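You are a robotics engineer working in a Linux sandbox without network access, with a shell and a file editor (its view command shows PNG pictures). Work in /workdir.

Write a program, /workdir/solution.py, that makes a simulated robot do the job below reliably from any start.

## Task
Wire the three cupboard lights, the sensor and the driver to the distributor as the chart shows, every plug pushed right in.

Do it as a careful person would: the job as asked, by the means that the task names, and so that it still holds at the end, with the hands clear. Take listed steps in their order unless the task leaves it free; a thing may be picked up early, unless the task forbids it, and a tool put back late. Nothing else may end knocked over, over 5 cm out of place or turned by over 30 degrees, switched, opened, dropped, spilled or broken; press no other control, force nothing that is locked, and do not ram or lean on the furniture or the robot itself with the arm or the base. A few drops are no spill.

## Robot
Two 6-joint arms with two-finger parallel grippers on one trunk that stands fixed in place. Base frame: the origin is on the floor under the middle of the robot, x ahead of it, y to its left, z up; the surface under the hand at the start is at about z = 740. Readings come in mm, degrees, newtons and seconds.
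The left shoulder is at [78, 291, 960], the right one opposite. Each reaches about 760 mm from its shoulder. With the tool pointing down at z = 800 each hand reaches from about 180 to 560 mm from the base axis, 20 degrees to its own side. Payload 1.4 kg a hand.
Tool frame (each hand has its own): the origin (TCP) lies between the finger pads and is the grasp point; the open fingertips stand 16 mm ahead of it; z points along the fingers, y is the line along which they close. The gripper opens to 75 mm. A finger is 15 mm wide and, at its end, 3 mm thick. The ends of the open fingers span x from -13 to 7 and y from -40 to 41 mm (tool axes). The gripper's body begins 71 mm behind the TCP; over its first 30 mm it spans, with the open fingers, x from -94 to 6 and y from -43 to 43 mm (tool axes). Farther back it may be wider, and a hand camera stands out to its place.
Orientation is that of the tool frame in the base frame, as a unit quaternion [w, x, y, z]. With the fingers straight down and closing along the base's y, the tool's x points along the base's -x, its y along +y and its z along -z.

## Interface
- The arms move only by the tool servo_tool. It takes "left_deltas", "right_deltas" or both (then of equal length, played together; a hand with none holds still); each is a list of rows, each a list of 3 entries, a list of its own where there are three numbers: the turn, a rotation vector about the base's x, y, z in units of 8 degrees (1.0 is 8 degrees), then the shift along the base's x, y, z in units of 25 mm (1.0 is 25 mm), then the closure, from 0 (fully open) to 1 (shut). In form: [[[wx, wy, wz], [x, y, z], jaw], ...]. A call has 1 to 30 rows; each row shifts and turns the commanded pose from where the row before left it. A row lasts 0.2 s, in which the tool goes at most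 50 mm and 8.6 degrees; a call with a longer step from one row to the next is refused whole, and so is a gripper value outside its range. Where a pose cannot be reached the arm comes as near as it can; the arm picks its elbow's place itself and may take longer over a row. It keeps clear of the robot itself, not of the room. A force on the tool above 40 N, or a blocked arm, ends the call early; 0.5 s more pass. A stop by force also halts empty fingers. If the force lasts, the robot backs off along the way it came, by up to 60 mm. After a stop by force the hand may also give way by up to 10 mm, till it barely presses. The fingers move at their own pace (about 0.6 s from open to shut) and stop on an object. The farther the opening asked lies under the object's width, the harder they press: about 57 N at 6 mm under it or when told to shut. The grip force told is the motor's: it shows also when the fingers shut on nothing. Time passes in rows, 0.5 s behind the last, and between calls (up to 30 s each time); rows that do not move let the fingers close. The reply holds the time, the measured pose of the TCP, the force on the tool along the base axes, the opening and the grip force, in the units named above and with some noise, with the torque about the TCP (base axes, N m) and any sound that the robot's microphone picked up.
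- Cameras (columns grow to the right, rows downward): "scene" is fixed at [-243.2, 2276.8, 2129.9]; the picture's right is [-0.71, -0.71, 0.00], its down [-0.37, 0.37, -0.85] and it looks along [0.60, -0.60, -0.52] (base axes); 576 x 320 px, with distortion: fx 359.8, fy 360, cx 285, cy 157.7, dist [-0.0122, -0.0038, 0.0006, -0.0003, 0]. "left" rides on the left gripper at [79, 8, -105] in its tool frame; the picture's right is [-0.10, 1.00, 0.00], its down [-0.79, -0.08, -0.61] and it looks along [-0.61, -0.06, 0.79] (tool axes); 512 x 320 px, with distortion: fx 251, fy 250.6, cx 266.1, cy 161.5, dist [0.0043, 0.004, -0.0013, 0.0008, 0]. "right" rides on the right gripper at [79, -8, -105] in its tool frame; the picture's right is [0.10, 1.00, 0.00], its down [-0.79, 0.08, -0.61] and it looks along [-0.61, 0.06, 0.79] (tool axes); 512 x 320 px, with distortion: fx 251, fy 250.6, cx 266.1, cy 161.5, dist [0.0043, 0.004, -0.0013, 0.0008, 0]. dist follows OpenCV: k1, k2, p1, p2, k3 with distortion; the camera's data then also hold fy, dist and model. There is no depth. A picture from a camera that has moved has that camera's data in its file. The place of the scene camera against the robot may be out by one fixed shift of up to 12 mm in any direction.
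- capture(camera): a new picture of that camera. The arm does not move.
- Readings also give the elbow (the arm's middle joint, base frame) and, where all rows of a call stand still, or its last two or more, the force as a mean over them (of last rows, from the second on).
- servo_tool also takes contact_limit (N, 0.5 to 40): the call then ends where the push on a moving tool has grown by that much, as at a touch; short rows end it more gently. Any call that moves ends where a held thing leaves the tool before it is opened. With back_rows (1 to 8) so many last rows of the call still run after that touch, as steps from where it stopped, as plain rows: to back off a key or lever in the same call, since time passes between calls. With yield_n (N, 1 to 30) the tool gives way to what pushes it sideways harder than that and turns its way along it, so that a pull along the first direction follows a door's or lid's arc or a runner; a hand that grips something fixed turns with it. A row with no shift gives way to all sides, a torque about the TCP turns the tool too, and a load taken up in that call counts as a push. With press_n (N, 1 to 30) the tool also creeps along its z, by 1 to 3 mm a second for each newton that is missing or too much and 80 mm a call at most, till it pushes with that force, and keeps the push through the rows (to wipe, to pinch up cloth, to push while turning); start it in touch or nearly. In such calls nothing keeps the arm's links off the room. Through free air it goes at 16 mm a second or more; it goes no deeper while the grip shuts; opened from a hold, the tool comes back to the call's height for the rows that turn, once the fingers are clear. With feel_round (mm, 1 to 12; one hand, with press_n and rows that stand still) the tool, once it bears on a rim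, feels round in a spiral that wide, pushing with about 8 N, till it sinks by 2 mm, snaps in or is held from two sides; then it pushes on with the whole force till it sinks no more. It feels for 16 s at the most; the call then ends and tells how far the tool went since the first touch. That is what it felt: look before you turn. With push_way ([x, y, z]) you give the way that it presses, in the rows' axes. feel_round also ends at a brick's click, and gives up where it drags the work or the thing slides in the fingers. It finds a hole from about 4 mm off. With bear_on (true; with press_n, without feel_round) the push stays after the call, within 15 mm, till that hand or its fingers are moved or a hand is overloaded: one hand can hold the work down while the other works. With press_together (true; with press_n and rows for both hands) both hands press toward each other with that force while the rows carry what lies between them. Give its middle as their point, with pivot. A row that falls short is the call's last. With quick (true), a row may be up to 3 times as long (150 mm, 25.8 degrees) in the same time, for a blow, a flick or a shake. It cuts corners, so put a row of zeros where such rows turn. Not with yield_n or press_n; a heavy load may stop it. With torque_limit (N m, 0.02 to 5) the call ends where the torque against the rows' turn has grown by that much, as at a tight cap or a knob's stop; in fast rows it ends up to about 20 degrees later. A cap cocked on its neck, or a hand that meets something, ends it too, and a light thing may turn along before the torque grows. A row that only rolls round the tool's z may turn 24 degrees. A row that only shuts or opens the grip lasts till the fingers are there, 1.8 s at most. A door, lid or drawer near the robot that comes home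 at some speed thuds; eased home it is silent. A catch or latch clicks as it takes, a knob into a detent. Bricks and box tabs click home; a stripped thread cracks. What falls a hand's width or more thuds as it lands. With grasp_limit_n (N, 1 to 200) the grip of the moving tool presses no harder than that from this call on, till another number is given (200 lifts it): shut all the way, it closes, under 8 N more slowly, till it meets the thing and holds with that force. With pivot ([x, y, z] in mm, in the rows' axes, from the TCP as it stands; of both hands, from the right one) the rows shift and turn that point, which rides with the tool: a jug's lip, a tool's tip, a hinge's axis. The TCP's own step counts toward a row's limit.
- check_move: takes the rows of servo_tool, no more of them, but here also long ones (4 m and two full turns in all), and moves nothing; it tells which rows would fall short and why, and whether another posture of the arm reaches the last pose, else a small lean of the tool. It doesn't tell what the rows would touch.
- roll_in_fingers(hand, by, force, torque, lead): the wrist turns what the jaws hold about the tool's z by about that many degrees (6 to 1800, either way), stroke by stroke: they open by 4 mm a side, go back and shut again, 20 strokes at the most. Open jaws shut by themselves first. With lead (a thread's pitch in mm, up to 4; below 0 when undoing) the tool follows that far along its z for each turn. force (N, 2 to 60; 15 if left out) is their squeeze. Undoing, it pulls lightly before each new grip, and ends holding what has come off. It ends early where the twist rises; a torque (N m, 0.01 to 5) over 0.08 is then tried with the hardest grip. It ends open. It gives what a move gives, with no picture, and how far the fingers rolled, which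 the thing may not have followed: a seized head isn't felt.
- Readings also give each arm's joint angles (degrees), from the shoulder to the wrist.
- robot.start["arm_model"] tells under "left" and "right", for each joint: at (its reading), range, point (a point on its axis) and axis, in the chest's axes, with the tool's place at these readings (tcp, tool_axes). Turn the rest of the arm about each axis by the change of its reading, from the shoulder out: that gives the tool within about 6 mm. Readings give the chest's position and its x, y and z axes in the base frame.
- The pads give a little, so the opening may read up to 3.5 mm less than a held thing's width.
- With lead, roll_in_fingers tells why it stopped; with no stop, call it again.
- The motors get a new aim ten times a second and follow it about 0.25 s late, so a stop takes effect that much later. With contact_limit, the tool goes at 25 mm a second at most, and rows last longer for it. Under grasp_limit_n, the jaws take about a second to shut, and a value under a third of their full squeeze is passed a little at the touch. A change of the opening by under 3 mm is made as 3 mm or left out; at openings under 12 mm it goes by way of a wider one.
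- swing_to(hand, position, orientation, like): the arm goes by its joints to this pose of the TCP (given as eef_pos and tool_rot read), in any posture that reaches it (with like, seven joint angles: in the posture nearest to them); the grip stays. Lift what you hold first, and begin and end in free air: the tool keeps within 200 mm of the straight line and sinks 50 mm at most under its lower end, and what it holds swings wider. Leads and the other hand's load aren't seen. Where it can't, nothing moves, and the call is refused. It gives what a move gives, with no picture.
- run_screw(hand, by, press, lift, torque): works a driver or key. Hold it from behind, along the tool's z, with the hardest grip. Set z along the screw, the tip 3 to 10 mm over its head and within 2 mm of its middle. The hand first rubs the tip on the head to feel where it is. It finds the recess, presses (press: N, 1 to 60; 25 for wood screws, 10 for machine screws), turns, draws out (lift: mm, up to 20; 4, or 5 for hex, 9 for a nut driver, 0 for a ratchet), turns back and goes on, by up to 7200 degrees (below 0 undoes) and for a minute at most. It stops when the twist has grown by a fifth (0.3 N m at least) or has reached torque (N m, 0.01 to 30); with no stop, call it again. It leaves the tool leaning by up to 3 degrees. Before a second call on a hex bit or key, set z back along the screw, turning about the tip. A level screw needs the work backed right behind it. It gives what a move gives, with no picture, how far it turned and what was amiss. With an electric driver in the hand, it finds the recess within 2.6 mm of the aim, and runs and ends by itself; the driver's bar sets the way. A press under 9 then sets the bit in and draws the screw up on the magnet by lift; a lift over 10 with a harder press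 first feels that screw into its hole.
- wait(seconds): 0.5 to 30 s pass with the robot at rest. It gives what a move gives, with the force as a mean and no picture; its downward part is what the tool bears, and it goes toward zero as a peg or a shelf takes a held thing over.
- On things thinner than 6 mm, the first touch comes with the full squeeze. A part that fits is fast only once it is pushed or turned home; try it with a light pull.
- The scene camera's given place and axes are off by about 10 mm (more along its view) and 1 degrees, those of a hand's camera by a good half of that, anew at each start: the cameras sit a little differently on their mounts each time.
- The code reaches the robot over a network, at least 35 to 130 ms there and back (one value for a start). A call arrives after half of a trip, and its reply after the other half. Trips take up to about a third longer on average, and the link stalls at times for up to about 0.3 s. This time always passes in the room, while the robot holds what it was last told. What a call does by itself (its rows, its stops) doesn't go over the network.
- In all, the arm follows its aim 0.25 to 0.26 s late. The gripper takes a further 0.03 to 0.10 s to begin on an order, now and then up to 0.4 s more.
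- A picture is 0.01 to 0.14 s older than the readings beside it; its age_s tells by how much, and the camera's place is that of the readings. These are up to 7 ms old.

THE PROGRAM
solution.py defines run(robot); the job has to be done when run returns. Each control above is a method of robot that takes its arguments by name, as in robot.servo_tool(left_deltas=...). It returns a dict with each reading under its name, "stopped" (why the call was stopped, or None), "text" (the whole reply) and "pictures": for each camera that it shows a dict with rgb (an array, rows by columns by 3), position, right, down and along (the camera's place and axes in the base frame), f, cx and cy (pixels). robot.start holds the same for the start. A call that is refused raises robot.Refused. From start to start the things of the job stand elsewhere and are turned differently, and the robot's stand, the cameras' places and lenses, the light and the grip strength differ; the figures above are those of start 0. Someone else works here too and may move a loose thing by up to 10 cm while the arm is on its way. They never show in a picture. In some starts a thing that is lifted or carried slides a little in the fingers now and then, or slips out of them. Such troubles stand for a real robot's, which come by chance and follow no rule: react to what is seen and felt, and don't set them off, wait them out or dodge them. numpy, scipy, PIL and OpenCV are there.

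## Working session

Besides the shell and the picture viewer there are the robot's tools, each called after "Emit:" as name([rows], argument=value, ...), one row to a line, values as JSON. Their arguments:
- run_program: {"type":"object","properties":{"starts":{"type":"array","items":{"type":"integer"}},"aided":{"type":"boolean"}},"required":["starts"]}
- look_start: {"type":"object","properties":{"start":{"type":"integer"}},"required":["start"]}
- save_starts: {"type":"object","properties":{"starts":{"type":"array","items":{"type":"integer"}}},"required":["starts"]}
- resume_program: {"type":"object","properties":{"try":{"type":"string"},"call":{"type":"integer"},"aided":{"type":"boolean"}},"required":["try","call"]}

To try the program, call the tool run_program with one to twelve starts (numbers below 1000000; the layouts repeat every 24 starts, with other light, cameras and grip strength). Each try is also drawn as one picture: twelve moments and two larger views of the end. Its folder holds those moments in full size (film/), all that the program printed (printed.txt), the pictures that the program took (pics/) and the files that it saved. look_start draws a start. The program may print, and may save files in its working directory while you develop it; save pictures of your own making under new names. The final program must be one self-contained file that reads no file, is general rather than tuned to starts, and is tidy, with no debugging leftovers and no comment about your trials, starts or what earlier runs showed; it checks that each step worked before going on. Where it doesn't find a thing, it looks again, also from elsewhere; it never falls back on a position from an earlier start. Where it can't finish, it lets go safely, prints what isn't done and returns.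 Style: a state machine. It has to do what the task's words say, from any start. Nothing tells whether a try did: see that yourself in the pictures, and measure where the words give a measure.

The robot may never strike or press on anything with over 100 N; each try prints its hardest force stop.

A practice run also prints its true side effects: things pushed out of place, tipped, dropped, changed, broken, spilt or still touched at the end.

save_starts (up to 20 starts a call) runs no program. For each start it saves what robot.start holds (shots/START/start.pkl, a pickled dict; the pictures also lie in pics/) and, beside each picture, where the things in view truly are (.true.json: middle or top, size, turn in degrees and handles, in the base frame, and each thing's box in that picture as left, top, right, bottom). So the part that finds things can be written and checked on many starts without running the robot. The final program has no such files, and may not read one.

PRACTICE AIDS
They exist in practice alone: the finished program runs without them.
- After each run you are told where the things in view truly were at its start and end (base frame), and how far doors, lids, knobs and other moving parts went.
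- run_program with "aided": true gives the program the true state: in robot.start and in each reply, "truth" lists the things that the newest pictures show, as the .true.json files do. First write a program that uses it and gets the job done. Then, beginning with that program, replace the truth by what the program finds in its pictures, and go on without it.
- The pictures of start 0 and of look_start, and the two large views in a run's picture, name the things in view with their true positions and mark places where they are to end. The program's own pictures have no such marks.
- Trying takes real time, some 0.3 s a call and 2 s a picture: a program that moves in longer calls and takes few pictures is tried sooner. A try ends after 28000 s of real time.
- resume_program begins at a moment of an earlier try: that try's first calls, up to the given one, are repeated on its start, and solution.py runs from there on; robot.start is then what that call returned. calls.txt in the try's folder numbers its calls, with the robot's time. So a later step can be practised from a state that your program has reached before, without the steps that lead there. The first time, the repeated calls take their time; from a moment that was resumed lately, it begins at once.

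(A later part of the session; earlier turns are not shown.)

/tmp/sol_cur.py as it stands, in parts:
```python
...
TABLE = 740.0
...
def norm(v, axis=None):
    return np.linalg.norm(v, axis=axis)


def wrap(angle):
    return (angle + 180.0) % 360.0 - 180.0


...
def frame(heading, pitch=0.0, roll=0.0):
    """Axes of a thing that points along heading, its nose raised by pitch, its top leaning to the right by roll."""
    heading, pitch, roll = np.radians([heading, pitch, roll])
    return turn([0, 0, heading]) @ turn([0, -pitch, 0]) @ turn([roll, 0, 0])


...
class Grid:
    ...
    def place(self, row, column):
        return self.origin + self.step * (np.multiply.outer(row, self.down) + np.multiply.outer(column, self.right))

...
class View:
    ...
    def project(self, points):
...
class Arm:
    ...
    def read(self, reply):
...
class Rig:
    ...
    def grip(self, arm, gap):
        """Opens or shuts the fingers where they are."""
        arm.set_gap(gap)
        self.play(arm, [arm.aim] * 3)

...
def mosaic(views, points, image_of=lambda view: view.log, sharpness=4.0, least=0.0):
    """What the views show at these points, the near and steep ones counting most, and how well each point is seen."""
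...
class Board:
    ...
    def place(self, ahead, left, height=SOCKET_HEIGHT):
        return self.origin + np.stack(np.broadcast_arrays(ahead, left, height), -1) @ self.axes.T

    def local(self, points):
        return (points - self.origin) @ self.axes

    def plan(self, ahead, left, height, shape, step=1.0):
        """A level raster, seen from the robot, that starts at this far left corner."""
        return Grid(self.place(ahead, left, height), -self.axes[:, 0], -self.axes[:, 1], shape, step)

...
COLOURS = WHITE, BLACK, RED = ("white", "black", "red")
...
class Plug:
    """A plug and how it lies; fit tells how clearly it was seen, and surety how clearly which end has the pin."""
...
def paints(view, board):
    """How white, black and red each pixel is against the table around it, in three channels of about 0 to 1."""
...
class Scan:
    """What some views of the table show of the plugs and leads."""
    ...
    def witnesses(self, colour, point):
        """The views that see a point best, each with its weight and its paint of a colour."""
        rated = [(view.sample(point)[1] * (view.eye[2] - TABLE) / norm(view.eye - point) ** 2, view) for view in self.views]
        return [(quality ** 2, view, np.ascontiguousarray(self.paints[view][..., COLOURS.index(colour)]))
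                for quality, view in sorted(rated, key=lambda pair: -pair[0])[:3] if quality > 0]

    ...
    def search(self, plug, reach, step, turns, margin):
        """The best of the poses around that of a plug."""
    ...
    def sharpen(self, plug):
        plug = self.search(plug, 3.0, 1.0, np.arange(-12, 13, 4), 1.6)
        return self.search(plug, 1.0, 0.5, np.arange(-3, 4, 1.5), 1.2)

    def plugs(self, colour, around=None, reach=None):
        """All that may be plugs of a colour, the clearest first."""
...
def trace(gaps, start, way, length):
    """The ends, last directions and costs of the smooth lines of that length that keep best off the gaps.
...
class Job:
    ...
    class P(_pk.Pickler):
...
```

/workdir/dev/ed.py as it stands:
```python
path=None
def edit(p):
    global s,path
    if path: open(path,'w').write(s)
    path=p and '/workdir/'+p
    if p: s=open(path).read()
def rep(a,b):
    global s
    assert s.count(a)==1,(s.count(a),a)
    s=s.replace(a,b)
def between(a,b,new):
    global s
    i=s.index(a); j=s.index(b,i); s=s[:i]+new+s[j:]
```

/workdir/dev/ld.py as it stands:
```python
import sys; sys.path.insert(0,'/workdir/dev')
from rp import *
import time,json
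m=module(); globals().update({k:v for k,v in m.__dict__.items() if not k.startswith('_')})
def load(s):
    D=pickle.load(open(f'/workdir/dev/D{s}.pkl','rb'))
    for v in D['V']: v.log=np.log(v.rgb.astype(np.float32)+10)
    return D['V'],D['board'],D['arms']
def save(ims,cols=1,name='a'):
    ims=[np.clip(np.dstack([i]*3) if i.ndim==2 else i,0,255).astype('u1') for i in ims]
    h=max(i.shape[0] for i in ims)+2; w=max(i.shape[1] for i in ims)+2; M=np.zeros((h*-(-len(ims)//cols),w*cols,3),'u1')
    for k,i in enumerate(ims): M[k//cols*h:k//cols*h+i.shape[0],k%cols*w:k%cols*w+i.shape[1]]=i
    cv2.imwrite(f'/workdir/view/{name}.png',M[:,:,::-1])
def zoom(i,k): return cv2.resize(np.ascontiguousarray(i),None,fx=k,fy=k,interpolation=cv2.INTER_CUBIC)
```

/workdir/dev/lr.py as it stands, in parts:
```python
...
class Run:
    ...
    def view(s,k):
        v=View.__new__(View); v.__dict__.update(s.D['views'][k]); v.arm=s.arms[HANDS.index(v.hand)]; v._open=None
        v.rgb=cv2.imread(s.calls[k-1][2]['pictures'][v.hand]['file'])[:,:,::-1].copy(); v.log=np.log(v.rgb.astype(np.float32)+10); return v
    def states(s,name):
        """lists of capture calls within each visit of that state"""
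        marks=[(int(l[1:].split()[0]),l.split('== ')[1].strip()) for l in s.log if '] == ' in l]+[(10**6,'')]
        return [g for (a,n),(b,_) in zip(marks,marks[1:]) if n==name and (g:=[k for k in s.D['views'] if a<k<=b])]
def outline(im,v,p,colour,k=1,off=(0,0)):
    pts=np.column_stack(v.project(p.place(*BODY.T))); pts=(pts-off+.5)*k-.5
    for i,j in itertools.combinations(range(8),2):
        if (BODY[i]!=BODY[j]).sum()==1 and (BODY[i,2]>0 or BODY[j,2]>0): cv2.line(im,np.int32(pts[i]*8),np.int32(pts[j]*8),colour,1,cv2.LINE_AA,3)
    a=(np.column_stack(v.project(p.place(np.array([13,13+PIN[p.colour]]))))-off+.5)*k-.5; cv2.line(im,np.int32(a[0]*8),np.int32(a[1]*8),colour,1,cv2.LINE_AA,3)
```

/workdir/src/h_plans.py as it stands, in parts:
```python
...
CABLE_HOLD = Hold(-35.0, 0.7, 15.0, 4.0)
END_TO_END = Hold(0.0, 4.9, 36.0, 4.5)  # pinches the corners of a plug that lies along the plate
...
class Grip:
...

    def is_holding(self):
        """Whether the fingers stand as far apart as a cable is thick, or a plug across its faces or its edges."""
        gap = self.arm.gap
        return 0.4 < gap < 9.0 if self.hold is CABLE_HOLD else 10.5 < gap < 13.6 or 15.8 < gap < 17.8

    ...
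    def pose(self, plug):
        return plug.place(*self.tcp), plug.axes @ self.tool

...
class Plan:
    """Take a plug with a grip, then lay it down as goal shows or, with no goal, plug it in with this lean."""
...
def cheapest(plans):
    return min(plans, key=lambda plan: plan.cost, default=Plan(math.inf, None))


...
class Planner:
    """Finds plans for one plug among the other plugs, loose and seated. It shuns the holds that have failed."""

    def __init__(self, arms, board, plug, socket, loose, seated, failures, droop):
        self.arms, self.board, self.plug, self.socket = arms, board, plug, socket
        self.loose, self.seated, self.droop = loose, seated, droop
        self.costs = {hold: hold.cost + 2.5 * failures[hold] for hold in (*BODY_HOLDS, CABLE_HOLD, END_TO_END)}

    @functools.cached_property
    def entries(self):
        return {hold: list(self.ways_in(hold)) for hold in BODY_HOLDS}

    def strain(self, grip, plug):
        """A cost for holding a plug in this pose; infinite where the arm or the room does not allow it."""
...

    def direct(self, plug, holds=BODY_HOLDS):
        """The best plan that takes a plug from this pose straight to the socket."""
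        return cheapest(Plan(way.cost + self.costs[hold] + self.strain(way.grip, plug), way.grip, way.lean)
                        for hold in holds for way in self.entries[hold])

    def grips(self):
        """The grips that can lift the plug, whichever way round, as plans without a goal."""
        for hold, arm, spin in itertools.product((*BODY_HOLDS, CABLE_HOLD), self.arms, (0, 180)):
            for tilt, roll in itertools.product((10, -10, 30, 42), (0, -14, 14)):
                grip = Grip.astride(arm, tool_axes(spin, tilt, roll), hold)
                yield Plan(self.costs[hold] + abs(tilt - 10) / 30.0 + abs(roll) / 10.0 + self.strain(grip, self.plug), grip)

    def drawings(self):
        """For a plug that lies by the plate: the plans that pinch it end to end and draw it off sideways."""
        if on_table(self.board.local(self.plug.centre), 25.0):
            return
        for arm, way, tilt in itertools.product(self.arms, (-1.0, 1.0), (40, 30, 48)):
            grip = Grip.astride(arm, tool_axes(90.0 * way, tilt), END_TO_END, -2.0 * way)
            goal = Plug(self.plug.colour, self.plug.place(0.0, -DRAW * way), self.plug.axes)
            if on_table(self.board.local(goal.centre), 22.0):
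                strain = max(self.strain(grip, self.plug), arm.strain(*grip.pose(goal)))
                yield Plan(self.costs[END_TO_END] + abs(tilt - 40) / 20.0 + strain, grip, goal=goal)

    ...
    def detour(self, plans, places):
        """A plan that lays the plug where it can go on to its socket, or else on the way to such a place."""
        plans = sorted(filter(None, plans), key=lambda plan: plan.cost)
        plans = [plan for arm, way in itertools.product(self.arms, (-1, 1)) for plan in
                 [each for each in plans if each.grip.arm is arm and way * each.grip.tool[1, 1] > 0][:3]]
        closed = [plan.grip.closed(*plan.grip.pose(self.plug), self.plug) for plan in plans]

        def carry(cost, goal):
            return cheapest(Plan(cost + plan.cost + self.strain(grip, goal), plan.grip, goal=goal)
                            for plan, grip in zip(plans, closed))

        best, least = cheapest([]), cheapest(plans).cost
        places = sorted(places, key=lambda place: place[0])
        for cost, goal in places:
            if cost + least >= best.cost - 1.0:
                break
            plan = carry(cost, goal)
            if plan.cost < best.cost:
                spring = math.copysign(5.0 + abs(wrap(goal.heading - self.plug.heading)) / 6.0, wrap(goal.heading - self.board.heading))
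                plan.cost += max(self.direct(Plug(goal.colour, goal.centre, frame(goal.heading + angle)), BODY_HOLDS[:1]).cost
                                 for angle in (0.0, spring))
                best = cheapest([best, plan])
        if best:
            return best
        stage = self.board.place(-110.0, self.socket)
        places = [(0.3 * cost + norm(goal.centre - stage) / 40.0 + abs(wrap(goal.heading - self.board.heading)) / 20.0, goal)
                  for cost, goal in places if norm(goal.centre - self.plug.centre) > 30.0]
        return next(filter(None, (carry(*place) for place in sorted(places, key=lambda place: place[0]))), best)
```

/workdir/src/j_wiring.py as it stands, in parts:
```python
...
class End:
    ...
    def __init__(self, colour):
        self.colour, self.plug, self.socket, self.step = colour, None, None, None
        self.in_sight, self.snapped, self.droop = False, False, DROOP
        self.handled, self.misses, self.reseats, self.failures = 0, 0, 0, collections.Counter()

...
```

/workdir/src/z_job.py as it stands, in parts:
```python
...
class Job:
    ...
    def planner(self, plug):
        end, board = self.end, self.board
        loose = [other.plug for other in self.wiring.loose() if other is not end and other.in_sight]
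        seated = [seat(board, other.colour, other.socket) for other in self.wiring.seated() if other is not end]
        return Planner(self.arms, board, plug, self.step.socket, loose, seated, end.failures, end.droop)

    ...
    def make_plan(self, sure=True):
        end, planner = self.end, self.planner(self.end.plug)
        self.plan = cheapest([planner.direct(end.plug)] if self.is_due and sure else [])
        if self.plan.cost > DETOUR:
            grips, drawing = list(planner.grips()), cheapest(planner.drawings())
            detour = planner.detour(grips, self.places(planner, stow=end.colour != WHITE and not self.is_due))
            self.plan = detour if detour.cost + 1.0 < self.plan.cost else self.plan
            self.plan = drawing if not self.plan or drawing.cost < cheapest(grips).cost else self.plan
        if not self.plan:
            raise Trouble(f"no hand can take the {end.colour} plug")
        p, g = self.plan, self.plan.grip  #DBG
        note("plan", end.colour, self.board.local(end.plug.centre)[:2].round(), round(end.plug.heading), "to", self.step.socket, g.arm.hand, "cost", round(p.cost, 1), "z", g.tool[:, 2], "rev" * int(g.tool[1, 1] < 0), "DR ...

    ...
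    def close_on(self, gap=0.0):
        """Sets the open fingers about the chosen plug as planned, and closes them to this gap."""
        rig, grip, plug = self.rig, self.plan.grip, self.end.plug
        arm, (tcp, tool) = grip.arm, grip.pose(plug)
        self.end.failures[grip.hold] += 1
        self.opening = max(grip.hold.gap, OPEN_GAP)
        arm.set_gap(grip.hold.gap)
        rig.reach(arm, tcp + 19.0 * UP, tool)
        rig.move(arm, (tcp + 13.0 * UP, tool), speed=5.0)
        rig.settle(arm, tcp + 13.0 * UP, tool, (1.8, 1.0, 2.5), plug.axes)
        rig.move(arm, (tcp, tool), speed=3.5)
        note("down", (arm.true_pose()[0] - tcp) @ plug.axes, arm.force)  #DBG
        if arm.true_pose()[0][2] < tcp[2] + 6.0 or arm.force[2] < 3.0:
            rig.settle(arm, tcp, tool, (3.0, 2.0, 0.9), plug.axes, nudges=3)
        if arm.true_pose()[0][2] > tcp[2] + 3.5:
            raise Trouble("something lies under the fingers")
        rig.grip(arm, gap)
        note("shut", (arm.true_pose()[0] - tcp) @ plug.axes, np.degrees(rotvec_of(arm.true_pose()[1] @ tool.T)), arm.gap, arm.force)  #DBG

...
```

```bash
cd /workdir; cat > dev/t46.py <<'E'
"""t46.py RUN.. : plug fits with and without the plate front, over scans"""
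exec(open('/workdir/dev/lr.py').read())
new=m.before_plate
for n in sys.argv[1:]:
    R=Run(n); need={}
    for l in R.log:
        if '] scan ' in l: t=l.split('] scan ')[1].split(); need[int(l[1:].split()[0]),t[0]]=int(t[1])
    G=R.states('SCAN')
    for g in G[:int(os.environ.get('N',3)):int(os.environ.get('E',2))]:
        vs=[R.view(k) for k in g]; res={}; pl={}
        for nm,f in (('a',lambda v,b,p:p),('b',new)):
            m.before_plate=f; S=Scan(vs,R.board)
            for c in COLOURS:
                k=need.get((g[-1],c),0); P=S.plugs(c); F=[p.fit for p in P]+[0]*8
                res[nm,c]=(F[k-1] if k else 9,F[k]); pl[nm,c]=P[:k]
        ch=[]
        for c in COLOURS:
            for p in pl['b',c]:
                if not pl['a',c]: continue
                q=min(pl['a',c],key=lambda q:norm(q.centre-p.centre))
                if norm(q.centre-p.centre)>2 or abs(wrap(p.heading-q.heading))>6: ch.append((c,R.board.local(q.centre)[:2].round().tolist(),round(q.heading),R.board.local(p.centre)[:2].round().tolist(),round(p.heading)))
        print(n[-3:],g[-1],'  '.join(f"{c[0]} {res['a',c][0]:.2f}/{res['a',c][1]:.2f}>{res['b',c][0]:.2f}/{res['b',c][1]:.2f}" for c in COLOURS),ch or '',flush=True)
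E
(python3 dev/t46.py $(cd runs; ls -d 028_start1{20,21,24,26,28,32,38,39,40,41,42}) > /tmp/o1.txt 2>&1 &) ; python3 dev/t46.py $(cd runs; ls -d 025_start*) > /tmp/o2.txt 2>&1; sleep 5; cat /tmp/o1.txt /tmp/o2.txt
```

```text
120 89 w 1.82/0.36>1.82/0.35  b 0.89/0.24>1.12/0.18  r 2.06/0.00>2.06/0.00 [('black', [-16.0, -11.0], -102, [-16.0, -13.0], -92)]
120 151 w 1.64/0.00>1.64/0.00  b 0.75/0.27>0.84/0.21  r 1.80/0.00>1.80/0.00 [('black', [-19.0, -12.0], -103, [-16.0, -14.0], -84), ('black', [-15.0, 289.0], 87, [-17.0, 286.0], 109)]
121 89 w 1.77/0.41>1.77/0.41  b 1.42/0.13>1.42/0.13  r 1.98/0.22>1.98/0.22 
121 173 w 1.86/0.48>1.86/0.60  b 1.43/0.00>1.43/0.29  r 1.99/0.17>1.99/0.17 
124 92 w 1.55/0.49>1.55/0.49  b 1.41/0.08>1.41/0.08  r 1.76/0.19>1.76/0.19 
124 178 w 1.40/0.53>1.40/0.58  b 1.46/0.00>1.46/0.00  r 1.76/0.19>1.76/0.19 
126 121 w 1.76/0.63>1.76/0.63  b 0.80/0.15>0.99/0.15  r 1.72/0.17>1.72/0.17 [('black', [-15.0, 155.0], 68, [-13.0, 157.0], 70)]
126 155 w 1.77/0.52>1.77/0.52  b 0.92/0.00>1.28/0.00  r 2.02/0.00>2.02/0.00 
128 88 w 1.46/0.00>1.84/0.00  b 1.22/0.22>1.40/0.43  r 1.72/0.22>1.72/0.22 [('black', [-19.0, 10.0], -85, [-17.0, 8.0], -84)]
128 178 w 1.59/0.53>1.58/0.60  b 1.54/0.18>1.54/0.18  r 1.76/0.00>1.76/0.00 
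132 88 w 1.73/0.43>1.73/0.43  b 0.99/0.00>1.29/0.00  r 2.06/0.00>2.06/0.00 [('black', [-16.0, -73.0], -88, [-15.0, -74.0], -86)]
132 137 w 1.81/0.51>1.81/0.51  b 0.74/0.00>0.62/0.00  r 1.88/0.00>1.88/0.00 
138 85 w 1.66/0.80>1.66/0.80  b 1.27/0.00>1.27/0.00  r 2.02/0.00>2.02/0.00 
138 174 w 1.66/0.74>1.66/0.74  b 1.31/0.00>1.33/0.46  r 2.02/0.00>2.02/0.00 
139 88 w 1.67/0.20>1.67/0.20  b 1.34/0.00>1.34/0.00  r 1.85/0.16>1.85/0.16 
139 178 w 1.67/0.50>1.67/0.63  b 1.27/0.00>1.27/0.45  r 1.77/0.00>1.77/0.00 
140 97 w 1.10/0.45>1.48/0.45  b 1.09/0.18>1.26/0.15  r 1.83/0.00>1.83/0.00 
140 187 w 1.08/0.44>1.35/0.58  b 1.19/0.14>1.34/0.00  r 1.81/0.00>1.81/0.00 
141 90 w 1.74/0.00>1.74/0.00  b 0.98/0.00>1.12/0.00  r 1.81/0.44>1.81/0.44 [('black', [-17.0, -153.0], -74, [-15.0, -153.0], -84)]
141 160 w 1.88/0.23>1.88/0.23  b 0.64/0.00>1.10/0.00  r 2.19/0.39>2.19/0.39 [('black', [-20.0, -146.0], -123, [-7.0, -154.0], -97)]
142 85 w 1.82/0.00>1.82/0.00  b 0.74/0.12>1.13/0.12  r 2.23/0.20>2.23/0.20 [('black', [-14.0, 267.0], -109, [-10.0, 270.0], 79)]
142 148 w 1.86/0.00>1.86/0.00  b 1.33/0.13>1.40/0.13  r 2.18/0.23>2.18/0.23 
100 88 w 1.17/0.43>1.15/0.43  b 1.29/0.17>1.29/0.17  r 1.52/0.17>1.52/0.17 
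100 168 w 1.21/0.48>1.19/0.56  b 1.53/0.00>1.53/0.00  r 1.59/0.00>1.59/0.00 
101 92 w 1.59/0.64>1.59/0.64  b 0.98/0.14>0.98/0.00  r 1.92/0.19>1.92/0.19 
101 176 w 1.56/0.64>1.56/0.69  b 1.08/0.14>1.08/0.25  r 1.93/0.00>1.93/0.00 
103 92 w 0.82/0.19>1.10/0.19  b 0.77/0.30>1.15/0.18  r 1.61/0.19>1.61/0.19 [('black', [-14.0, -82.0], -84, [-11.0, -86.0], -81)]
103 157 w 1.04/0.00>1.13/0.00  b 1.11/0.14>1.20/0.12  r 1.76/0.00>1.76/0.00 [('white', [-18.0, 297.0], 84, [-16.0, 297.0], 90)]
105 84 w 1.45/0.71>1.45/0.71  b 0.96/0.14>0.96/0.00  r 1.39/0.17>1.39/0.17 
105 174 w 1.47/0.79>1.47/0.79  b 0.95/0.00>0.93/0.00  r 1.33/0.00>1.33/0.00 
107 87 w 1.00/0.13>0.91/0.47  b 0.89/0.00>0.89/0.21  r 1.87/0.21>1.87/0.21 
107 183 w 0.76/0.44>0.76/0.54  b 0.80/0.12>0.80/0.44  r 1.62/0.00>1.62/0.00 
109 88 w 1.15/0.13>1.15/0.13  b 0.91/0.19>0.91/0.19  r 1.90/0.18>1.90/0.18 
109 171 w 1.07/0.53>1.21/0.57  b 0.96/0.18>0.96/0.00  r 1.62/0.26>1.62/0.26 
110 88 w 1.45/0.44>1.45/0.44  b 0.94/0.14>1.02/0.48  r 1.72/0.00>1.72/0.00 
110 186 w 1.65/0.48>1.65/0.59  b 0.94/0.13>0.94/0.48  r 1.68/0.00>1.68/0.00 
111 88 w 1.48/0.62>1.48/0.62  b 1.35/0.15>1.35/0.46  r 1.23/0.00>1.23/0.00 
111 172 w 1.62/0.66>1.62/0.73  b 0.96/0.14>0.96/0.41  r 1.27/0.17>1.27/0.17 
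112 92 w 0.85/0.33>1.31/0.33  b 1.50/0.15>1.50/0.52  r 1.81/0.22>1.81/0.22 
112 194 w 1.24/0.53>1.31/0.62  b 1.03/0.29>1.03/0.49  r 1.79/0.21>1.79/0.21 
113 91 w 1.67/0.44>1.67/0.44  b 0.91/0.00>1.11/0.49  r 1.99/0.16>1.99/0.16 [('black', [-17.0, -103.0], -79, [-15.0, -106.0], -81)]
113 177 w 1.73/0.60>1.73/0.60  b 1.29/0.18>1.29/0.40  r 2.00/0.17>2.00/0.17 
t98 84 w 1.33/0.57>1.33/0.57  b 0.60/0.00>0.66/0.00  r 1.82/0.00>1.82/0.00 [('black', [-15.0, -51.0], 109, [-15.0, -51.0], -74)]
t98 118 w 1.65/0.57>1.65/0.57  b 0.70/0.00>1.11/0.00  r 1.48/0.00>1.48/0.00 
t99 85 w 1.85/0.28>1.85/0.28  b 0.74/0.29>0.91/0.18  r 1.63/0.00>1.63/0.00 [('black', [-15.0, -30.0], -94, [-14.0, -30.0], -87)]
t99 154 w 1.51/0.00>1.51/0.00  b 1.13/0.17>1.15/0.17  r 2.06/0.00>2.06/0.00 
```

```bash
cd /workdir; cat > dev/t47.py <<'E'
"""t47.py RUN:call:ahead:left:colour .. : the best scan view of a place, with old and new fits"""
exec(open('/workdir/dev/lr.py').read())
new=m.before_plate; out=[]
for a in sys.argv[1:]:
    n,c,ah,le,col=a.split(':'); R=Run(n); g=[g for g in R.states('SCAN') if g[-1]==int(c)][0]; vs=[R.view(k) for k in g]
    pt=R.board.place(float(ah),float(le),TABLE+6.5); ims=[]; W=36; K=3.5
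    for f in (None,lambda v,b,p:p,new):
        m.before_plate=f or new; S=Scan(vs,R.board); wit=S.witnesses(col,pt); v=wit[0][1]; u,w=map(int,v.project(pt)); off=(u-W,w-28)
        P=S.paints[v]
        im=np.ascontiguousarray(zoom((255*(v.rgb/255)**.7 if f is None else P[...,[2,0,1]]*230)[w-28:w+28,u-W:u+W].astype('f4'),K).clip(0,255).astype('u1'))
        if f is not None:
            q=S.plugs(col,pt,45.)[0]; outline(im,v,q,(255,255,0),K,off); print(a,R.board.local(q.centre)[:2].round(1),round(q.heading),round(q.fit,2),[round(x[0]/wit[0][0],2) for x in wit],end=' | ')
        ims.append(im[::-1,::-1])
    print(); out.append(np.hstack(ims))
save(out,1,'a')
E
python3 dev/t47.py 028_start141:160:-15:-150:black 028_start132:137:-15:-74:black 028_start120:151:-16:288:black 028_start142:85:-12:268:black
```

```text
028_start141:160:-15:-150:black [ -20.2 -145.8] -124 0.65 [np.float64(1.0), np.float64(0.84), np.float64(0.33)] | 028_start141:160:-15:-150:black [  -7.  -154.4] -97 1.1 [np.float64(1.0), np.float64(0.84), np.float64(0.33)] | 
028_start132:137:-15:-74:black [-15.2 -68.2] 101 0.73 [np.float64(1.0), np.float64(0.84), np.float64(0.6)] | 028_start132:137:-15:-74:black [-15.2 -67.9] 101 0.62 [np.float64(1.0), np.float64(0.84), np.float64(0.6)] | 
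028_start120:151:-16:288:black [-15.5 288.7] 87 0.75 [np.float64(1.0), np.float64(0.41)] | 028_start120:151:-16:288:black [-15.  287.5] 90 0.86 [np.float64(1.0), np.float64(0.41)] | 
028_start142:85:-12:268:black [-14.5 266.8] -109 0.74 [np.float64(1.0), np.float64(0.97), np.float64(0.37)] | 028_start142:85:-12:268:black [-10.4 270.1] 79 1.13 [np.float64(1.0), np.float64(0.97), np.float64(0.37)] | 
```

View /workdir/view/a.png

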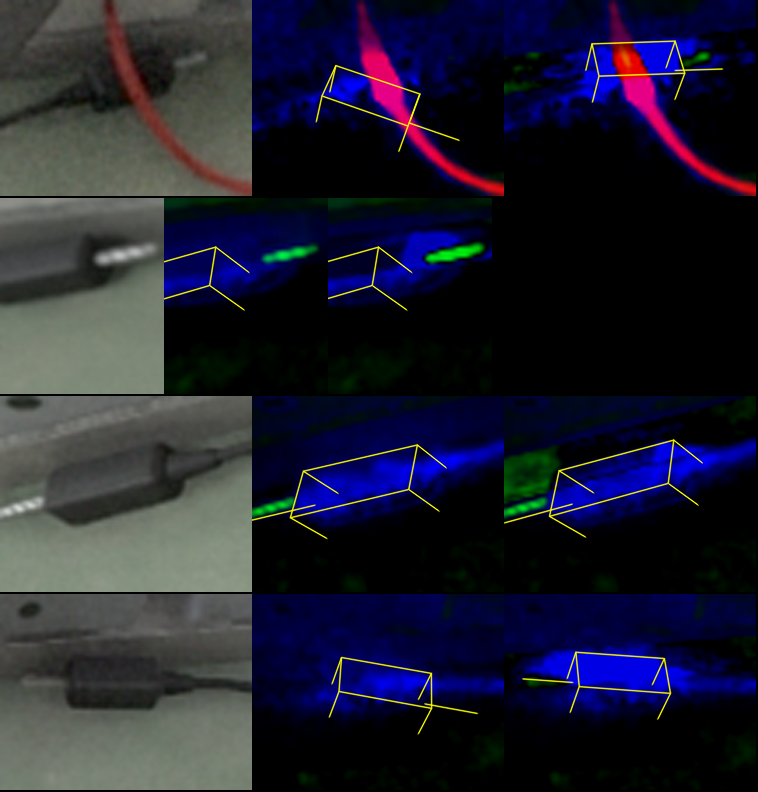

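```bash
cd /workdir; for d in runs/028_start*; do echo "$(basename $d): $(grep TROUBLE $d/log.txt | sed -E 's/^\[([0-9]+) [0-9]+s\] TROUBLE /\1:/' | cut -c1-48 | tr '\n' ';')"; done; cat dev/pu.py
```

```text
028_start120: 100:PICK something lies under the fingers;132:PICK something lies under the fingers;413:PICK the right arm was stopped: out of reach;437:PICK the right arm was stopped: out of reach;461:PICK the right arm was stopped: out of reach;485:PICK the right arm was stopped: out of reach;509:PICK the right arm was stopped: out of reach;533:PICK the right arm was stopped: out of reach;557:PICK the right arm was stopped: out of reach;
028_start121: 307:PICK the right arm was stopped: out of reach;331:PICK the right arm was stopped: out of reach;355:PICK the right arm was stopped: out of reach;379:PICK the right arm was stopped: out of reach;403:PICK the right arm was stopped: out of reach;427:PICK the right arm was stopped: out of reach;451:PICK the right arm was stopped: out of reach;488:PICK the right arm was stopped: out of reach;771:INSERT the plug does not go home;
028_start124: 602:INSERT the plug does not go home;705:PICK something lies under the fingers;735:PICK something lies under the fingers;765:PICK something lies under the fingers;802:PICK something lies under the fingers;
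028_start126: 72:CHART no two readings agree;81:CHART no two readings agree;90:CHART no two readings agree;99:CHART no two readings agree;
028_start128: 
028_start130: 75:CHART no two readings agree;84:CHART no two readings agree;93:CHART no two readings agree;102:CHART no two readings agree;111:CHART no two readings agree;120:CHART no two readings agree;129:CHART no two readings agree;138:CHART no two readings agree;147:CHART no two readings agree;
028_start132: 101:PICK the fingers did not close on the plug a;
028_start138: 
028_start139: 
028_start140: 75:CHART no two readings agree;215:PICK something lies under the fingers;245:PICK something lies under the fingers;697:INSERT the plug does not go home;
028_start141: 108:PICK something lies under the fingers;141:DRAW the fingers did not keep it;171:PICK something lies under the fingers;403:PICK the right arm was stopped: out of reach;428:PICK the right arm was stopped: out of reach;453:PICK the right arm was stopped: out of reach;478:PICK the right arm was stopped: out of reach;503:PICK the right arm was stopped: out of reach;528:PICK the right arm was stopped: out of reach;
028_start142: 
"""pu.py runs... : one line a probe (ALL=1: also the first-time successes)"""
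import sys,re,os,glob,numpy as np,collections
def arr(t): return [np.array(list(map(float,x.split()))) for x in re.findall(r'\[([-\d. e]+)\]',t)]
C=collections.Counter(); F=[]
for r in sys.argv[1:]:
  for f in sorted(glob.glob(f'/workdir/runs/{r}*/log.txt')):
    n=0; line=''; hand=''
    for l in open(f):
        if not l.startswith('['): continue
        k,t=l[1:].split()[0],l.split('] ',1)[1]
        if t.startswith('plan '): col=t.split()[1]; plan=f.split('/')[-2].split('start')[1]+' '+col+' '+' '.join(t.split(' to ')[1].split()[:2]); n=0
        if t.startswith('in hand'): x=t.split(); hand=f'@{k} p{x[2]} r{x[3]} f{x[4]}/{x[5]} g{x[6]}'
        if t.startswith('== RESEAT'): line='RESEAT'; sh=0; n=9
        if t.startswith('probe'): n+=1; line=t[6:].strip().replace(' ',''); sh=0
        if t.startswith('  shove'): sh=int(t.split()[1])
        if t.startswith('  push'): a=arr(t)[0]; line+=f' {sh}:{a[0]:.1f},{a[1]:.0f},{a[2]:.0f}'
        if 'stopped:' in t and line: line+=' !'+('blk' if 'blocked' in t else '40N')
        if t.startswith('  eased'):
            ok='snap' in t; C[col,min(n,3),ok]+=1
            if ok: F.append(sh)
            if n>1 or not ok or os.environ.get('ALL'): print(plan,hand,line,'SNAP'*ok)
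            line=''
print(sorted(C.items())); print(sorted(collections.Counter(F).items()))
```

```bash
cd /workdir; cat > dev/t48.py <<'E'
"""t48.py RUN.. : litter under the fingertips against the outcome of each pick"""
exec(open('/workdir/dev/lr.py').read())
def litter(S,plug,along,gap):
    a,l=np.meshgrid(along+np.arange(-7.,10.,1.),np.outer((-1,1),np.arange(gap/2-2,gap/2+4,1.5)))
    P=mosaic(S.views,plug.place(a,l,-2.0),S.paints.get)[0]
    return np.clip(P.max(-1)-0.35,0,0.5).mean()
rows=[]
for n in sys.argv[1:]:
    R=Run(n); L=R.log
    for i,l in enumerate(L):
        if '== PICK' in l:
            c=int(l[1:].split()[0]); pl=[x for x in L[:i] if '] plan ' in x][-1]
            g=re.search(r'plan (\w+) \[ *([-\d.]+) +([-\d.]+) *\] (-?\d+).*along (-?\d+)',pl)
            nx=[x for x in L[i+1:] if '] == ' in x or 'TROUBLE' in x]
            if not nx: continue
            res=nx[0].split('] ')[1][:50]
            if 'stopped' in res: continue
            v=R.view(max(j for j in R.D['views'] if j<=c)); S=Scan([v],R.board)
            p=S.sharpen(Plug(g[1],R.board.place(float(g[2]),float(g[3]),TABLE+6.5),frame(float(g[4]))))
            al=float(g[5]); x=litter(S,p,al,22 if al>-30 else 15)
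            rows.append((x,n[-3:],c,g[1],al,res,[round(float(litter(S,p,a,22 if a>-30 else 15)),3) for a in (-3,-7,2,-35)]))
rows.sort(reverse=True)
for k,r in enumerate(rows):
    if k<45 or 'TROUBLE' in r[5]: print(k,round(float(r[0]),3),*r[1:])
print(len(rows))
E
python3 dev/t48.py $(cd runs; ls -d 028_start* 025_start*)
```

```text
0 0.242 120 93 black -3.0 TROUBLE PICK something lies under the fingers [0.242, 0.226, 0.237, 0.102]
1 0.228 111 634 red -3.0 == GAUGE [0.228, 0.225, 0.218, 0.0]
2 0.213 120 123 black 2.0 TROUBLE PICK something lies under the fingers [0.212, 0.195, 0.213, 0.003]
3 0.194 t99 89 black 2.0 TROUBLE PICK something lies under the fingers [0.209, 0.187, 0.194, 0.0]
4 0.187 103 109 black -3.0 TROUBLE PICK something lies under the fingers [0.187, 0.163, 0.139, 0.0]
5 0.186 140 267 white 2.0 == GAUGE [0.171, 0.106, 0.186, 0.051]
6 0.184 110 728 red -3.0 == GAUGE [0.184, 0.184, 0.194, 0.0]
7 0.176 132 92 black -3.0 TROUBLE PICK the fingers did not close on the plug [0.176, 0.154, 0.203, 0.023]
8 0.168 112 690 black -7.0 == LAY [0.173, 0.168, 0.173, 0.0]
9 0.146 t98 277 white -7.0 TROUBLE PICK something lies under the fingers [0.148, 0.146, 0.144, 0.138]
10 0.142 107 379 red -3.0 == LAY [0.142, 0.135, 0.134, 0.062]
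11 0.139 126 658 red -3.0 == GAUGE [0.139, 0.145, 0.102, 0.073]
12 0.136 140 204 white -3.0 TROUBLE PICK something lies under the fingers [0.136, 0.109, 0.102, 0.0]
13 0.135 113 327 white -3.0 == GAUGE [0.135, 0.121, 0.107, 0.0]
14 0.112 138 89 black -3.0 == LAY [0.112, 0.111, 0.107, 0.125]
15 0.106 128 315 white -3.0 == GAUGE [0.106, 0.098, 0.085, 0.0]
16 0.103 t98 219 white 2.0 TROUBLE PICK something lies under the fingers [0.096, 0.097, 0.103, 0.181]
17 0.093 140 238 white -7.0 TROUBLE PICK something lies under the fingers [0.154, 0.093, 0.183, 0.119]
18 0.093 124 96 black -3.0 == LAY [0.093, 0.075, 0.103, 0.0]
19 0.092 t98 189 white -7.0 TROUBLE PICK something lies under the fingers [0.11, 0.092, 0.121, 0.07]
20 0.091 110 378 white -3.0 == GAUGE [0.091, 0.114, 0.057, 0.0]
21 0.085 t99 574 black -3.0 == GAUGE [0.085, 0.091, 0.082, 0.117]
22 0.085 124 728 black -35.0 TROUBLE PICK something lies under the fingers [0.03, 0.015, 0.085, 0.085]
23 0.084 t98 307 white 2.0 TROUBLE PICK something lies under the fingers [0.089, 0.081, 0.084, 0.143]
24 0.082 124 697 black -35.0 TROUBLE PICK something lies under the fingers [0.016, 0.019, 0.062, 0.082]
25 0.081 124 758 black -35.0 TROUBLE PICK something lies under the fingers [0.017, 0.019, 0.062, 0.081]
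26 0.076 124 544 black -3.0 == GAUGE [0.076, 0.083, 0.068, 0.004]
27 0.075 105 539 black -3.0 == GAUGE [0.075, 0.085, 0.067, 0.0]
28 0.072 t98 338 white -3.0 TROUBLE PICK something lies under the fingers [0.072, 0.075, 0.085, 0.178]
29 0.069 124 234 red -3.0 == LAY [0.069, 0.078, 0.048, 0.015]
30 0.069 t98 249 white -3.0 TROUBLE PICK something lies under the fingers [0.069, 0.072, 0.079, 0.171]
31 0.068 t98 160 white -3.0 TROUBLE PICK something lies under the fingers [0.068, 0.059, 0.081, 0.145]
32 0.066 140 101 black -3.0 == LAY [0.066, 0.069, 0.043, 0.0]
33 0.064 140 655 black -3.0 == GAUGE [0.064, 0.06, 0.079, 0.002]
34 0.06 103 697 black -3.0 == GAUGE [0.06, 0.067, 0.051, 0.036]
35 0.059 124 825 black -35.0 == LAY [0.075, 0.047, 0.094, 0.059]
36 0.058 t98 398 white 2.0 TROUBLE PICK something lies under the fingers [0.05, 0.055, 0.058, 0.1]
37 0.057 100 482 white -3.0 == LAY [0.057, 0.024, 0.062, 0.088]
38 0.055 126 612 black -3.0 == GAUGE [0.055, 0.058, 0.038, 0.019]
39 0.054 112 142 white -3.0 == GAUGE [0.054, 0.057, 0.046, 0.0]
40 0.054 111 229 white -3.0 == GAUGE [0.054, 0.022, 0.088, 0.0]
41 0.049 112 397 black -3.0 == LAY [0.049, 0.036, 0.065, 0.0]
42 0.049 t98 368 white -7.0 TROUBLE PICK something lies under the fingers [0.07, 0.049, 0.104, 0.146]
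43 0.045 100 456 white -3.0 == LAY [0.045, 0.016, 0.049, 0.0]
44 0.044 113 454 white -3.0 == GAUGE [0.044, 0.014, 0.062, 0.047]
65 0.01 112 663 black -3.0 TROUBLE PICK something lies under the fingers [0.01, 0.0, 0.044, 0.0]
66 0.009 124 788 black -7.0 TROUBLE PICK something lies under the fingers [0.035, 0.009, 0.082, 0.079]
73 0.002 103 161 black -7.0 TROUBLE PICK the fingers did not close on the plug [0.005, 0.002, 0.01, 0.0]
112 0.0 141 166 black -7.0 TROUBLE PICK something lies under the fingers [0.0, 0.0, 0.001, 0.086]
113 0.0 141 94 black -3.0 TROUBLE PICK something lies under the fingers [0.0, 0.0, 0.003, 0.0]
214 0.0 112 632 black 2.0 TROUBLE PICK something lies under the fingers [0.004, 0.018, 0.0, 0.112]
307
```

```bash
cd /workdir; cat > /tmp/e.py <<'E'
exec(open('/workdir/dev/ed.py').read())
edit('src/h_plans.py')
rep('''    def is_holding(self):
''','''    def likeness(self, other):
        """How much of this grip's failure is to be feared for another: from 0 to 1."""
        same_spot = (self.hold.gap == other.hold.gap) * math.exp(-abs(self.hold.along - other.hold.along) / 8.0)
        same_pose = self.arm is other.arm and np.trace(self.tool.T @ other.tool) > 2.8
        return 0.7 * same_spot + 0.3 * same_pose

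    def is_holding(self):
''')
rep('''It shuns the holds that have failed."""''','''It shuns the grips that have failed."""''')
rep('''        self.loose, self.seated, self.droop = loose, seated, droop
        self.costs = {hold: hold.cost + 2.5 * failures[hold] for hold in (*BODY_HOLDS, CABLE_HOLD, END_TO_END)}
''','''        self.loose, self.seated, self.failures, self.droop = loose, seated, failures, droop

    def risk(self, grip):
        return grip.hold.cost + 3.5 * sum(failure.likeness(grip) for failure in self.failures)
''')
rep('''    def direct(self, plug, holds=BODY_HOLDS):
        """The best plan that takes a plug from this pose straight to the socket."""
        return cheapest(Plan(way.cost + self.costs[hold] + self.strain(way.grip, plug), way.grip, way.lean)
                        for hold in holds for way in self.entries[hold])
''','''    def direct(self):
        """The best plan that takes the plug straight to the socket."""
        return cheapest(Plan(way.cost + self.risk(way.grip) + self.strain(way.grip, self.plug), way.grip, way.lean)
                        for hold in BODY_HOLDS for way in self.entries[hold])

    def onward(self, goal):
        """What it will cost to take the plug to the socket once it lies in this pose."""
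        return min((way.cost + self.strain(way.grip, goal) for way in self.entries[BODY_HOLDS[0]]), default=math.inf)
''')
rep("yield Plan(self.costs[hold] + abs(tilt - 10)","yield Plan(self.risk(grip) + abs(tilt - 10)")
rep("yield Plan(self.costs[END_TO_END] + abs","yield Plan(self.risk(grip) + abs")
rep('''                plan.cost += max(self.direct(Plug(goal.colour, goal.centre, frame(goal.heading + angle)), BODY_HOLDS[:1]).cost
                                 for angle in (0.0, spring))
''','''                plan.cost += max(self.onward(Plug(goal.colour, goal.centre, frame(goal.heading + angle))) for angle in (0.0, spring))
''')
edit('src/z_job.py')
rep("cheapest([planner.direct(end.plug)] if","cheapest([planner.direct()] if")
rep("self.end.failures[grip.hold] += 1","self.end.failures.append(grip)")
edit('src/j_wiring.py')
rep("0, 0, 0, collections.Counter()","0, 0, 0, []")
edit(None)
E
python3 /tmp/e.py; grep -n "failures\|Counter" dev/hooks.py; sed -n 1,200p dev/hooks.py | grep -n "_thaw" ; ALL=1 python3 dev/pu.py 028 | grep -v SNAP | cut -c1-220
```

```text
21:def _thaw(rec, folder, n, name=None):
111:            job, name = _thaw(rec, *_RESUME); job.run(State[_RESUME_AS or name])
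120 white 48.0 left @218 p-1.0 r1.75 f0.5/1.02 g12.2 [0.0,0.8](0.0,0) 0:10.7,1,-4 4:10.9,1,-9 
121 black 139.0 left @733 p-16.0 r4.0 f0.42/0.82 g12.0 [0.0,0.8](0.0,0) 0:14.9,1,-4 4:14.8,2,-5 7:14.2,2,-4 10:14.0,3,-5 13:12.0,3,-10 
121 black 139.0 left @759 p-21.0 r7.5 f0.41/0.97 g12.0 [0.0,3.8](0.0,0) 0:14.7,-1,-8 
124 white 297.0 left @478 p-2.0 r3.5 f0.19/0.46 g12.2 [0.0,0.8](0.0,0) 0:10.9,-0,-2 4:10.6,1,-8 
124 black 80.0 left @555 p-9.0 r5.5 f0.52/1.17 g12.2 [0.0,0.8](0.0,0) 0:16.1,2,-4 4:13.9,1,-9 
124 black 80.0 left @578 p-9.0 r1.0 f0.14/0.53 g12.2 [0.0,3.8](0.0,0) 0:7.4,3,2 4:5.4,3,3 7:5.8,4,3 10:6.0,4,4 13:5.7,4,4 16:5.6,4,3 16:5.2,4,3 19:5.1,5,3 22:4.2,4,1 !blk 
124 black 80.0 left @640 p-28.0 r7.0 f0.65/1.4 g12.2 [0.0,1.5](0.0,0) 0:15.2,-3,-10 
128 black 139.0 left @566 p-3.0 r1.0 f0.14/0.81 g12.2 [0.0,0.8](0.0,0) 0:16.4,-0,-10 
128 black 139.0 left @584 p8.0 r-1.25 f0.69/1.27 g11.9 [0.0,3.8](0.0,0) 0:12.8,1,-1 4:11.1,1,-1 7:11.5,1,-1 10:9.4,1,-2 13:5.8,1,-4 16:4.1,1,-5 16:3.6,1,-5 !blk 19:3.3,1,-6 !blk 22:3.2,2,-6 !blk 
140 black 139.0 left @665 p-11.0 r5.0 f0.67/1.33 g12.2 [0.0,0.8](0.0,0) 0:17.4,1,-6 4:16.5,1,-9 
140 black 139.0 left @683 p-6.0 r7.5 f0.67/1.1 g11.9 [0.0,3.8](0.0,0) 0:17.7,1,-6 4:16.6,1,-9 
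[(('black', 1, False), 5), (('black', 1, True), 15), (('black', 2, False), 4), (('black', 2, True), 1), (('black', 3, True), 1), (('red', 1, True), 8), (('white', 1, False), 2), (('white', 1, True), 58), (('white', 2, Tr
[(10, 21), (13, 36), (16, 26), (22, 1), (25, 1)]
```

```bash
cd /workdir; python3 dev/pu.py 028 | cut -c1-200; cat dev/hooks.py
```

```text
120 white 48.0 left @218 p-1.0 r1.75 f0.5/1.02 g12.2 [0.0,0.8](0.0,0) 0:10.7,1,-4 4:10.9,1,-9 
120 white 48.0 left @235 p-4.0 r1.25 f0.52/1.09 g12.2 [0.0,3.8](0.0,0) 0:9.1,0,-2 4:7.4,1,-2 7:7.3,1,-2 10:5.8,2,-2 13:1.8,2,-2 SNAP
121 black 139.0 left @733 p-16.0 r4.0 f0.42/0.82 g12.0 [0.0,0.8](0.0,0) 0:14.9,1,-4 4:14.8,2,-5 7:14.2,2,-4 10:14.0,3,-5 13:12.0,3,-10 
121 black 139.0 left @759 p-21.0 r7.5 f0.41/0.97 g12.0 [0.0,3.8](0.0,0) 0:14.7,-1,-8 
124 white 297.0 left @478 p-2.0 r3.5 f0.19/0.46 g12.2 [0.0,0.8](0.0,0) 0:10.9,-0,-2 4:10.6,1,-8 
124 white 297.0 left @500 p-11.0 r1.75 f0.21/0.53 g12.0 [0.0,3.8](0.0,0) 0:9.7,2,-5 4:8.3,2,-5 7:8.3,2,-5 10:7.7,2,-4 13:7.1,3,-4 16:6.1,2,-4 16:5.8,2,-4 19:5.3,2,-4 !blk 22:1.4,2,-3 SNAP
124 black 80.0 left @555 p-9.0 r5.5 f0.52/1.17 g12.2 [0.0,0.8](0.0,0) 0:16.1,2,-4 4:13.9,1,-9 
124 black 80.0 left @578 p-9.0 r1.0 f0.14/0.53 g12.2 [0.0,3.8](0.0,0) 0:7.4,3,2 4:5.4,3,3 7:5.8,4,3 10:6.0,4,4 13:5.7,4,4 16:5.6,4,3 16:5.2,4,3 19:5.1,5,3 22:4.2,4,1 !blk 
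124 black 80.0 left @640 p-28.0 r7.0 f0.65/1.4 g12.2 [0.0,1.5](0.0,0) 0:15.2,-3,-10 
124 black 80.0 left @660 p-7.0 r3.25 f0.64/1.33 g12.0 [2.2,2.5](0.0,0) 0:12.9,-1,-3 4:12.6,-1,-3 7:12.3,-1,-3 10:9.2,-0,-1 13:5.5,-0,1 16:1.1,0,1 SNAP
128 black 139.0 left @566 p-3.0 r1.0 f0.14/0.81 g12.2 [0.0,0.8](0.0,0) 0:16.4,-0,-10 
128 black 139.0 left @584 p8.0 r-1.25 f0.69/1.27 g11.9 [0.0,3.8](0.0,0) 0:12.8,1,-1 4:11.1,1,-1 7:11.5,1,-1 10:9.4,1,-2 13:5.8,1,-4 16:4.1,1,-5 16:3.6,1,-5 !blk 19:3.3,1,-6 !blk 22:3.2,2,-6 !blk 
128 black 139.0 left @584 p8.0 r-1.25 f0.69/1.27 g11.9 RESEAT 0:2.2,0,0 4:2.6,0,0 7:2.6,0,1 10:2.8,1,2 13:2.2,1,2 16:1.5,1,2 16:1.1,1,1 19:0.8,1,1 22:0.0,1,2 !blk SNAP
140 black 139.0 left @665 p-11.0 r5.0 f0.67/1.33 g12.2 [0.0,0.8](0.0,0) 0:17.4,1,-6 4:16.5,1,-9 
140 black 139.0 left @683 p-6.0 r7.5 f0.67/1.1 g11.9 [0.0,3.8](0.0,0) 0:17.7,1,-6 4:16.6,1,-9 
[(('black', 1, False), 5), (('black', 1, True), 15), (('black', 2, False), 4), (('black', 2, True), 1), (('black', 3, True), 1), (('red', 1, True), 8), (('white', 1, False), 2), (('white', 1, True), 5
[(10, 21), (13, 36), (16, 26), (22, 1), (25, 1)]
# ---- development hooks ----
import pickle as _pk, time as _tm, traceback as _tb, glob as _gl, os as _os
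_LOG = []; _CALLS = []; _T = [0.0]; _T0 = [0.0]; _LIMIT = 1800; _RESUME_AS = None
def note(*a):
    _LOG.append(f"[{len(_CALLS)} {_T[0]:.0f}s] " + " ".join(str(x) for x in a))
    if a[0] == "==" and _JOB and _JOB[0].wiring: _SNAPS.append((len(_CALLS), a[1], _freeze(_JOB[0])))
import io as _io
_SNAPS = []
def _long(m): return m if len(m) > 15 else vec(m[:14], 0, 0, m[14], 0, 0)
def _freeze(job):
    class P(_pk.Pickler):
        def persistent_id(s, o):
            if isinstance(o, type) and globals().get(o.__name__) is o: return ("class", o.__name__)
            if isinstance(o, View): return ("view", o.call, o.arm.hand)
            if isinstance(o, Arm): return ("arm", o.hand)
            if isinstance(o, Scan): return ("scan", [(v.call, v.arm.hand) for v in o.views])
            if isinstance(o, Hold): return ("hold", o.along)
            if o is job.rig: return ("rig",)
    f = _io.BytesIO(); P(f).dump(job.__dict__)
    return dict(job=f.getvalue(), arms={a.hand: _pk.dumps({k: x for k, x in a.__dict__.items() if k != "chain"}) for a in job.arms}, parked=[a.hand for a in job.rig.parked], board=(job.board.origin, job.board.heading))
def _thaw(rec, folder, n, name=None):
    """the job as it was at the beginning of a state in an earlier try"""
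    n, name, snap = next(x for x in _pk.load(open(f"{folder}/snaps.pkl", "rb")) if x[0] == n and name in (None, x[1]))
    job = Job(rec); arms = {a.hand: a for a in job.arms}; first = {v.arm.hand: v for v in job.views}
    for h, a in arms.items(): a.__dict__.update(_pk.loads(snap["arms"][h])); a.model = _long(a.model)
    job.rig.parked = {arms[h] for h in snap["parked"]}; old = _pk.load(open(f"{folder}/views.pkl", "rb"))["views"]
    _CALLS[:] = rec._old[:n]; _T[0] = _T0[0] = [c[2]["t"] for c in _CALLS if not isinstance(c[2], str) and "t" in c[2]][-1]
    for k in old:
        if k <= n:
            v = _VIEWS[k] = View.__new__(View); v.__dict__.update(old[k]); v.arm = arms[v.__dict__.pop("hand")]; v.rgb = v.log = v._open = None
    def view(k, hand):
        if not k: return first[hand]
        v = _VIEWS[k]; v.rgb = cv2.imread(_CALLS[k - 1][2]["pictures"][hand]["file"])[:, :, ::-1].copy(); v.log = np.log(v.rgb.astype(np.float32) + 10); return v
    holds = {h.along: h for g in globals().values() for h in (g if type(g) is tuple else [g]) if isinstance(h, Hold)}
    class U(_pk.Unpickler):
        def persistent_load(s, p):
            return {"class": lambda: globals()[p[1]], "view": lambda: view(*p[1:]), "arm": lambda: arms[p[1]], "rig": lambda: job.rig, "hold": lambda: holds[p[1]],
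                    "scan": lambda: Scan([view(*k) for k in p[1]], Board(*snap["board"]))}[p[0]]()
    job.__dict__.update(U(_io.BytesIO(snap["job"])).load())
    for end in job.wiring.ends: end.__dict__ = {**End(end.colour).__dict__, **end.__dict__}
    return job, name
def _history(folder):
    """start and calls of an earlier try, each picture with the name of its file"""
    start, calls = _pk.load(open(f"{folder}/calls.pkl", "rb"))
    files = sorted([f for f in _gl.glob(f"{folder}/pics/*.png") if not _os.path.basename(f).startswith("000_")], key=lambda f: int(_os.path.basename(f).split("_")[0]))
    own = [p for c in calls if not isinstance(c[2], str) for p in c[2]["pictures"].values() if "file" not in p]
    for p, f in zip(own, files[len(files) - len(own):]):
        p["file"] = f
    return start, calls
class _End(BaseException):
    pass
class _Rec:
    def __init__(s, r, resume=None):
        s._r = r; s._old = []
        s.Refused = r.Refused if r else type("Refused", (Exception,), {})
        if resume:
            s.start, s._old = _history(resume[0]); s._old = s._old[:resume[1]]
        else:
            s.start = r.start
    def __getattr__(s, n):
        def f(**k):
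            if len(_CALLS) < len(s._old):
                name, kw, c = s._old[len(_CALLS)]
                if name != n or set(kw) != set(k):
                    note("DIVERGED", name, list(kw), n, list(k)); print(_LOG[-1]); raise _End()
                _CALLS.append((name, kw, c))
                if isinstance(c, str): raise s.Refused(c)
                _T0[0] = c.get("t", _T0[0])
                r = dict(c); r["pictures"] = {h: dict(p, rgb=cv2.imread(p["file"])[:, :, ::-1].copy()) for h, p in c["pictures"].items()}
            elif s._r is None or _T[0] > _T0[0] + _LIMIT:
                raise _End()
            else:
                try:
                    r = getattr(s._r, n)(**k)
                except s._r.Refused as e:
                    _CALLS.append((n, k, str(e))); raise
                c = dict(r); c["pictures"] = {h: {a: b for a, b in p.items() if a != "rgb"} for h, p in r.get("pictures", {}).items()}
                _CALLS.append((n, k, c))
            _T[0] = r.get("t", _T[0])
            if r.get("stopped"): note("  stopped:", r["stopped"][:110])
            return r
        return f
_VIEWS = {}; _JOB = []
_vi = View.__init__
def _view_init(self, *a):
    _vi(self, *a); self.call = len(_CALLS); _VIEWS[len(_CALLS)] = self
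    for k in [k for k in _VIEWS if 0 < k < len(_CALLS) - 40 and _VIEWS[k].rgb is not None and _JOB and _JOB[0].wiring and _VIEWS[k] not in _JOB[0].views and not (_JOB[0].table and _VIEWS[k] in _JOB[0].table.views)]:
        _VIEWS[k].rgb = _VIEWS[k].log = _VIEWS[k]._open = None
View.__init__ = _view_init
_ji = Job.__init__
def _job_init(self, *a):
    _JOB.append(self); _ji(self, *a)
Job.__init__ = _job_init
def _dump_views(path):
    job = _JOB[0]
    _pk.dump(dict(board=job.board and (job.board.origin, job.board.heading), arms={a.hand: dict(model=a.model, eye=a.eye, hand_margin=a.hand_margin) for a in job.arms},
                  views={k: dict({n: x for n, x in v.__dict__.items() if n not in ("rgb", "log", "_open", "arm")}, hand=v.arm.hand) for k, v in _VIEWS.items() if k}), open(path, "wb"))
_run = run
def run(robot):
    np.set_printoptions(precision=2, suppress=True, linewidth=220)
    global _RESUME
    def apart(r):
        c = _pk.load(open(f"{r[0]}/calls.pkl", "rb"))[1][r[1] - 1][2]
        d = robot.start
        if "t" in c: return sum(norm(vec(c[h + "_eef_pos"]) - d[h + "_eef_pos"]) for h in HANDS) if "t" in d else 1e9
        return min([norm(vec(p["position"]) - d["pictures"][h]["position"]) for h, p in c["pictures"].items() if h in d.get("pictures", {})] + [1e9])
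    _RESUME = min(_RESUME, key=apart) if _RESUME and robot.start.get("t", 1) > 0 else None
    rec = _Rec(robot, _RESUME)
    try:
        if _RESUME:
            job, name = _thaw(rec, *_RESUME); job.run(State[_RESUME_AS or name])
        else:
            _run(rec)
    except _End:
        note("TIME LIMIT"); print("dev time limit")
    except Exception:
        note(_tb.format_exc()); print(_tb.format_exc()[-600:])
    note("cpu", _tm.process_time()); _dump_views("views.pkl"); _pk.dump(_SNAPS, open("snaps.pkl", "wb"))
    _pk.dump((dict(rec.start), _CALLS), open("calls.pkl", "wb")); open("log.txt", "w").write("\n".join(_LOG) + "\n")
```

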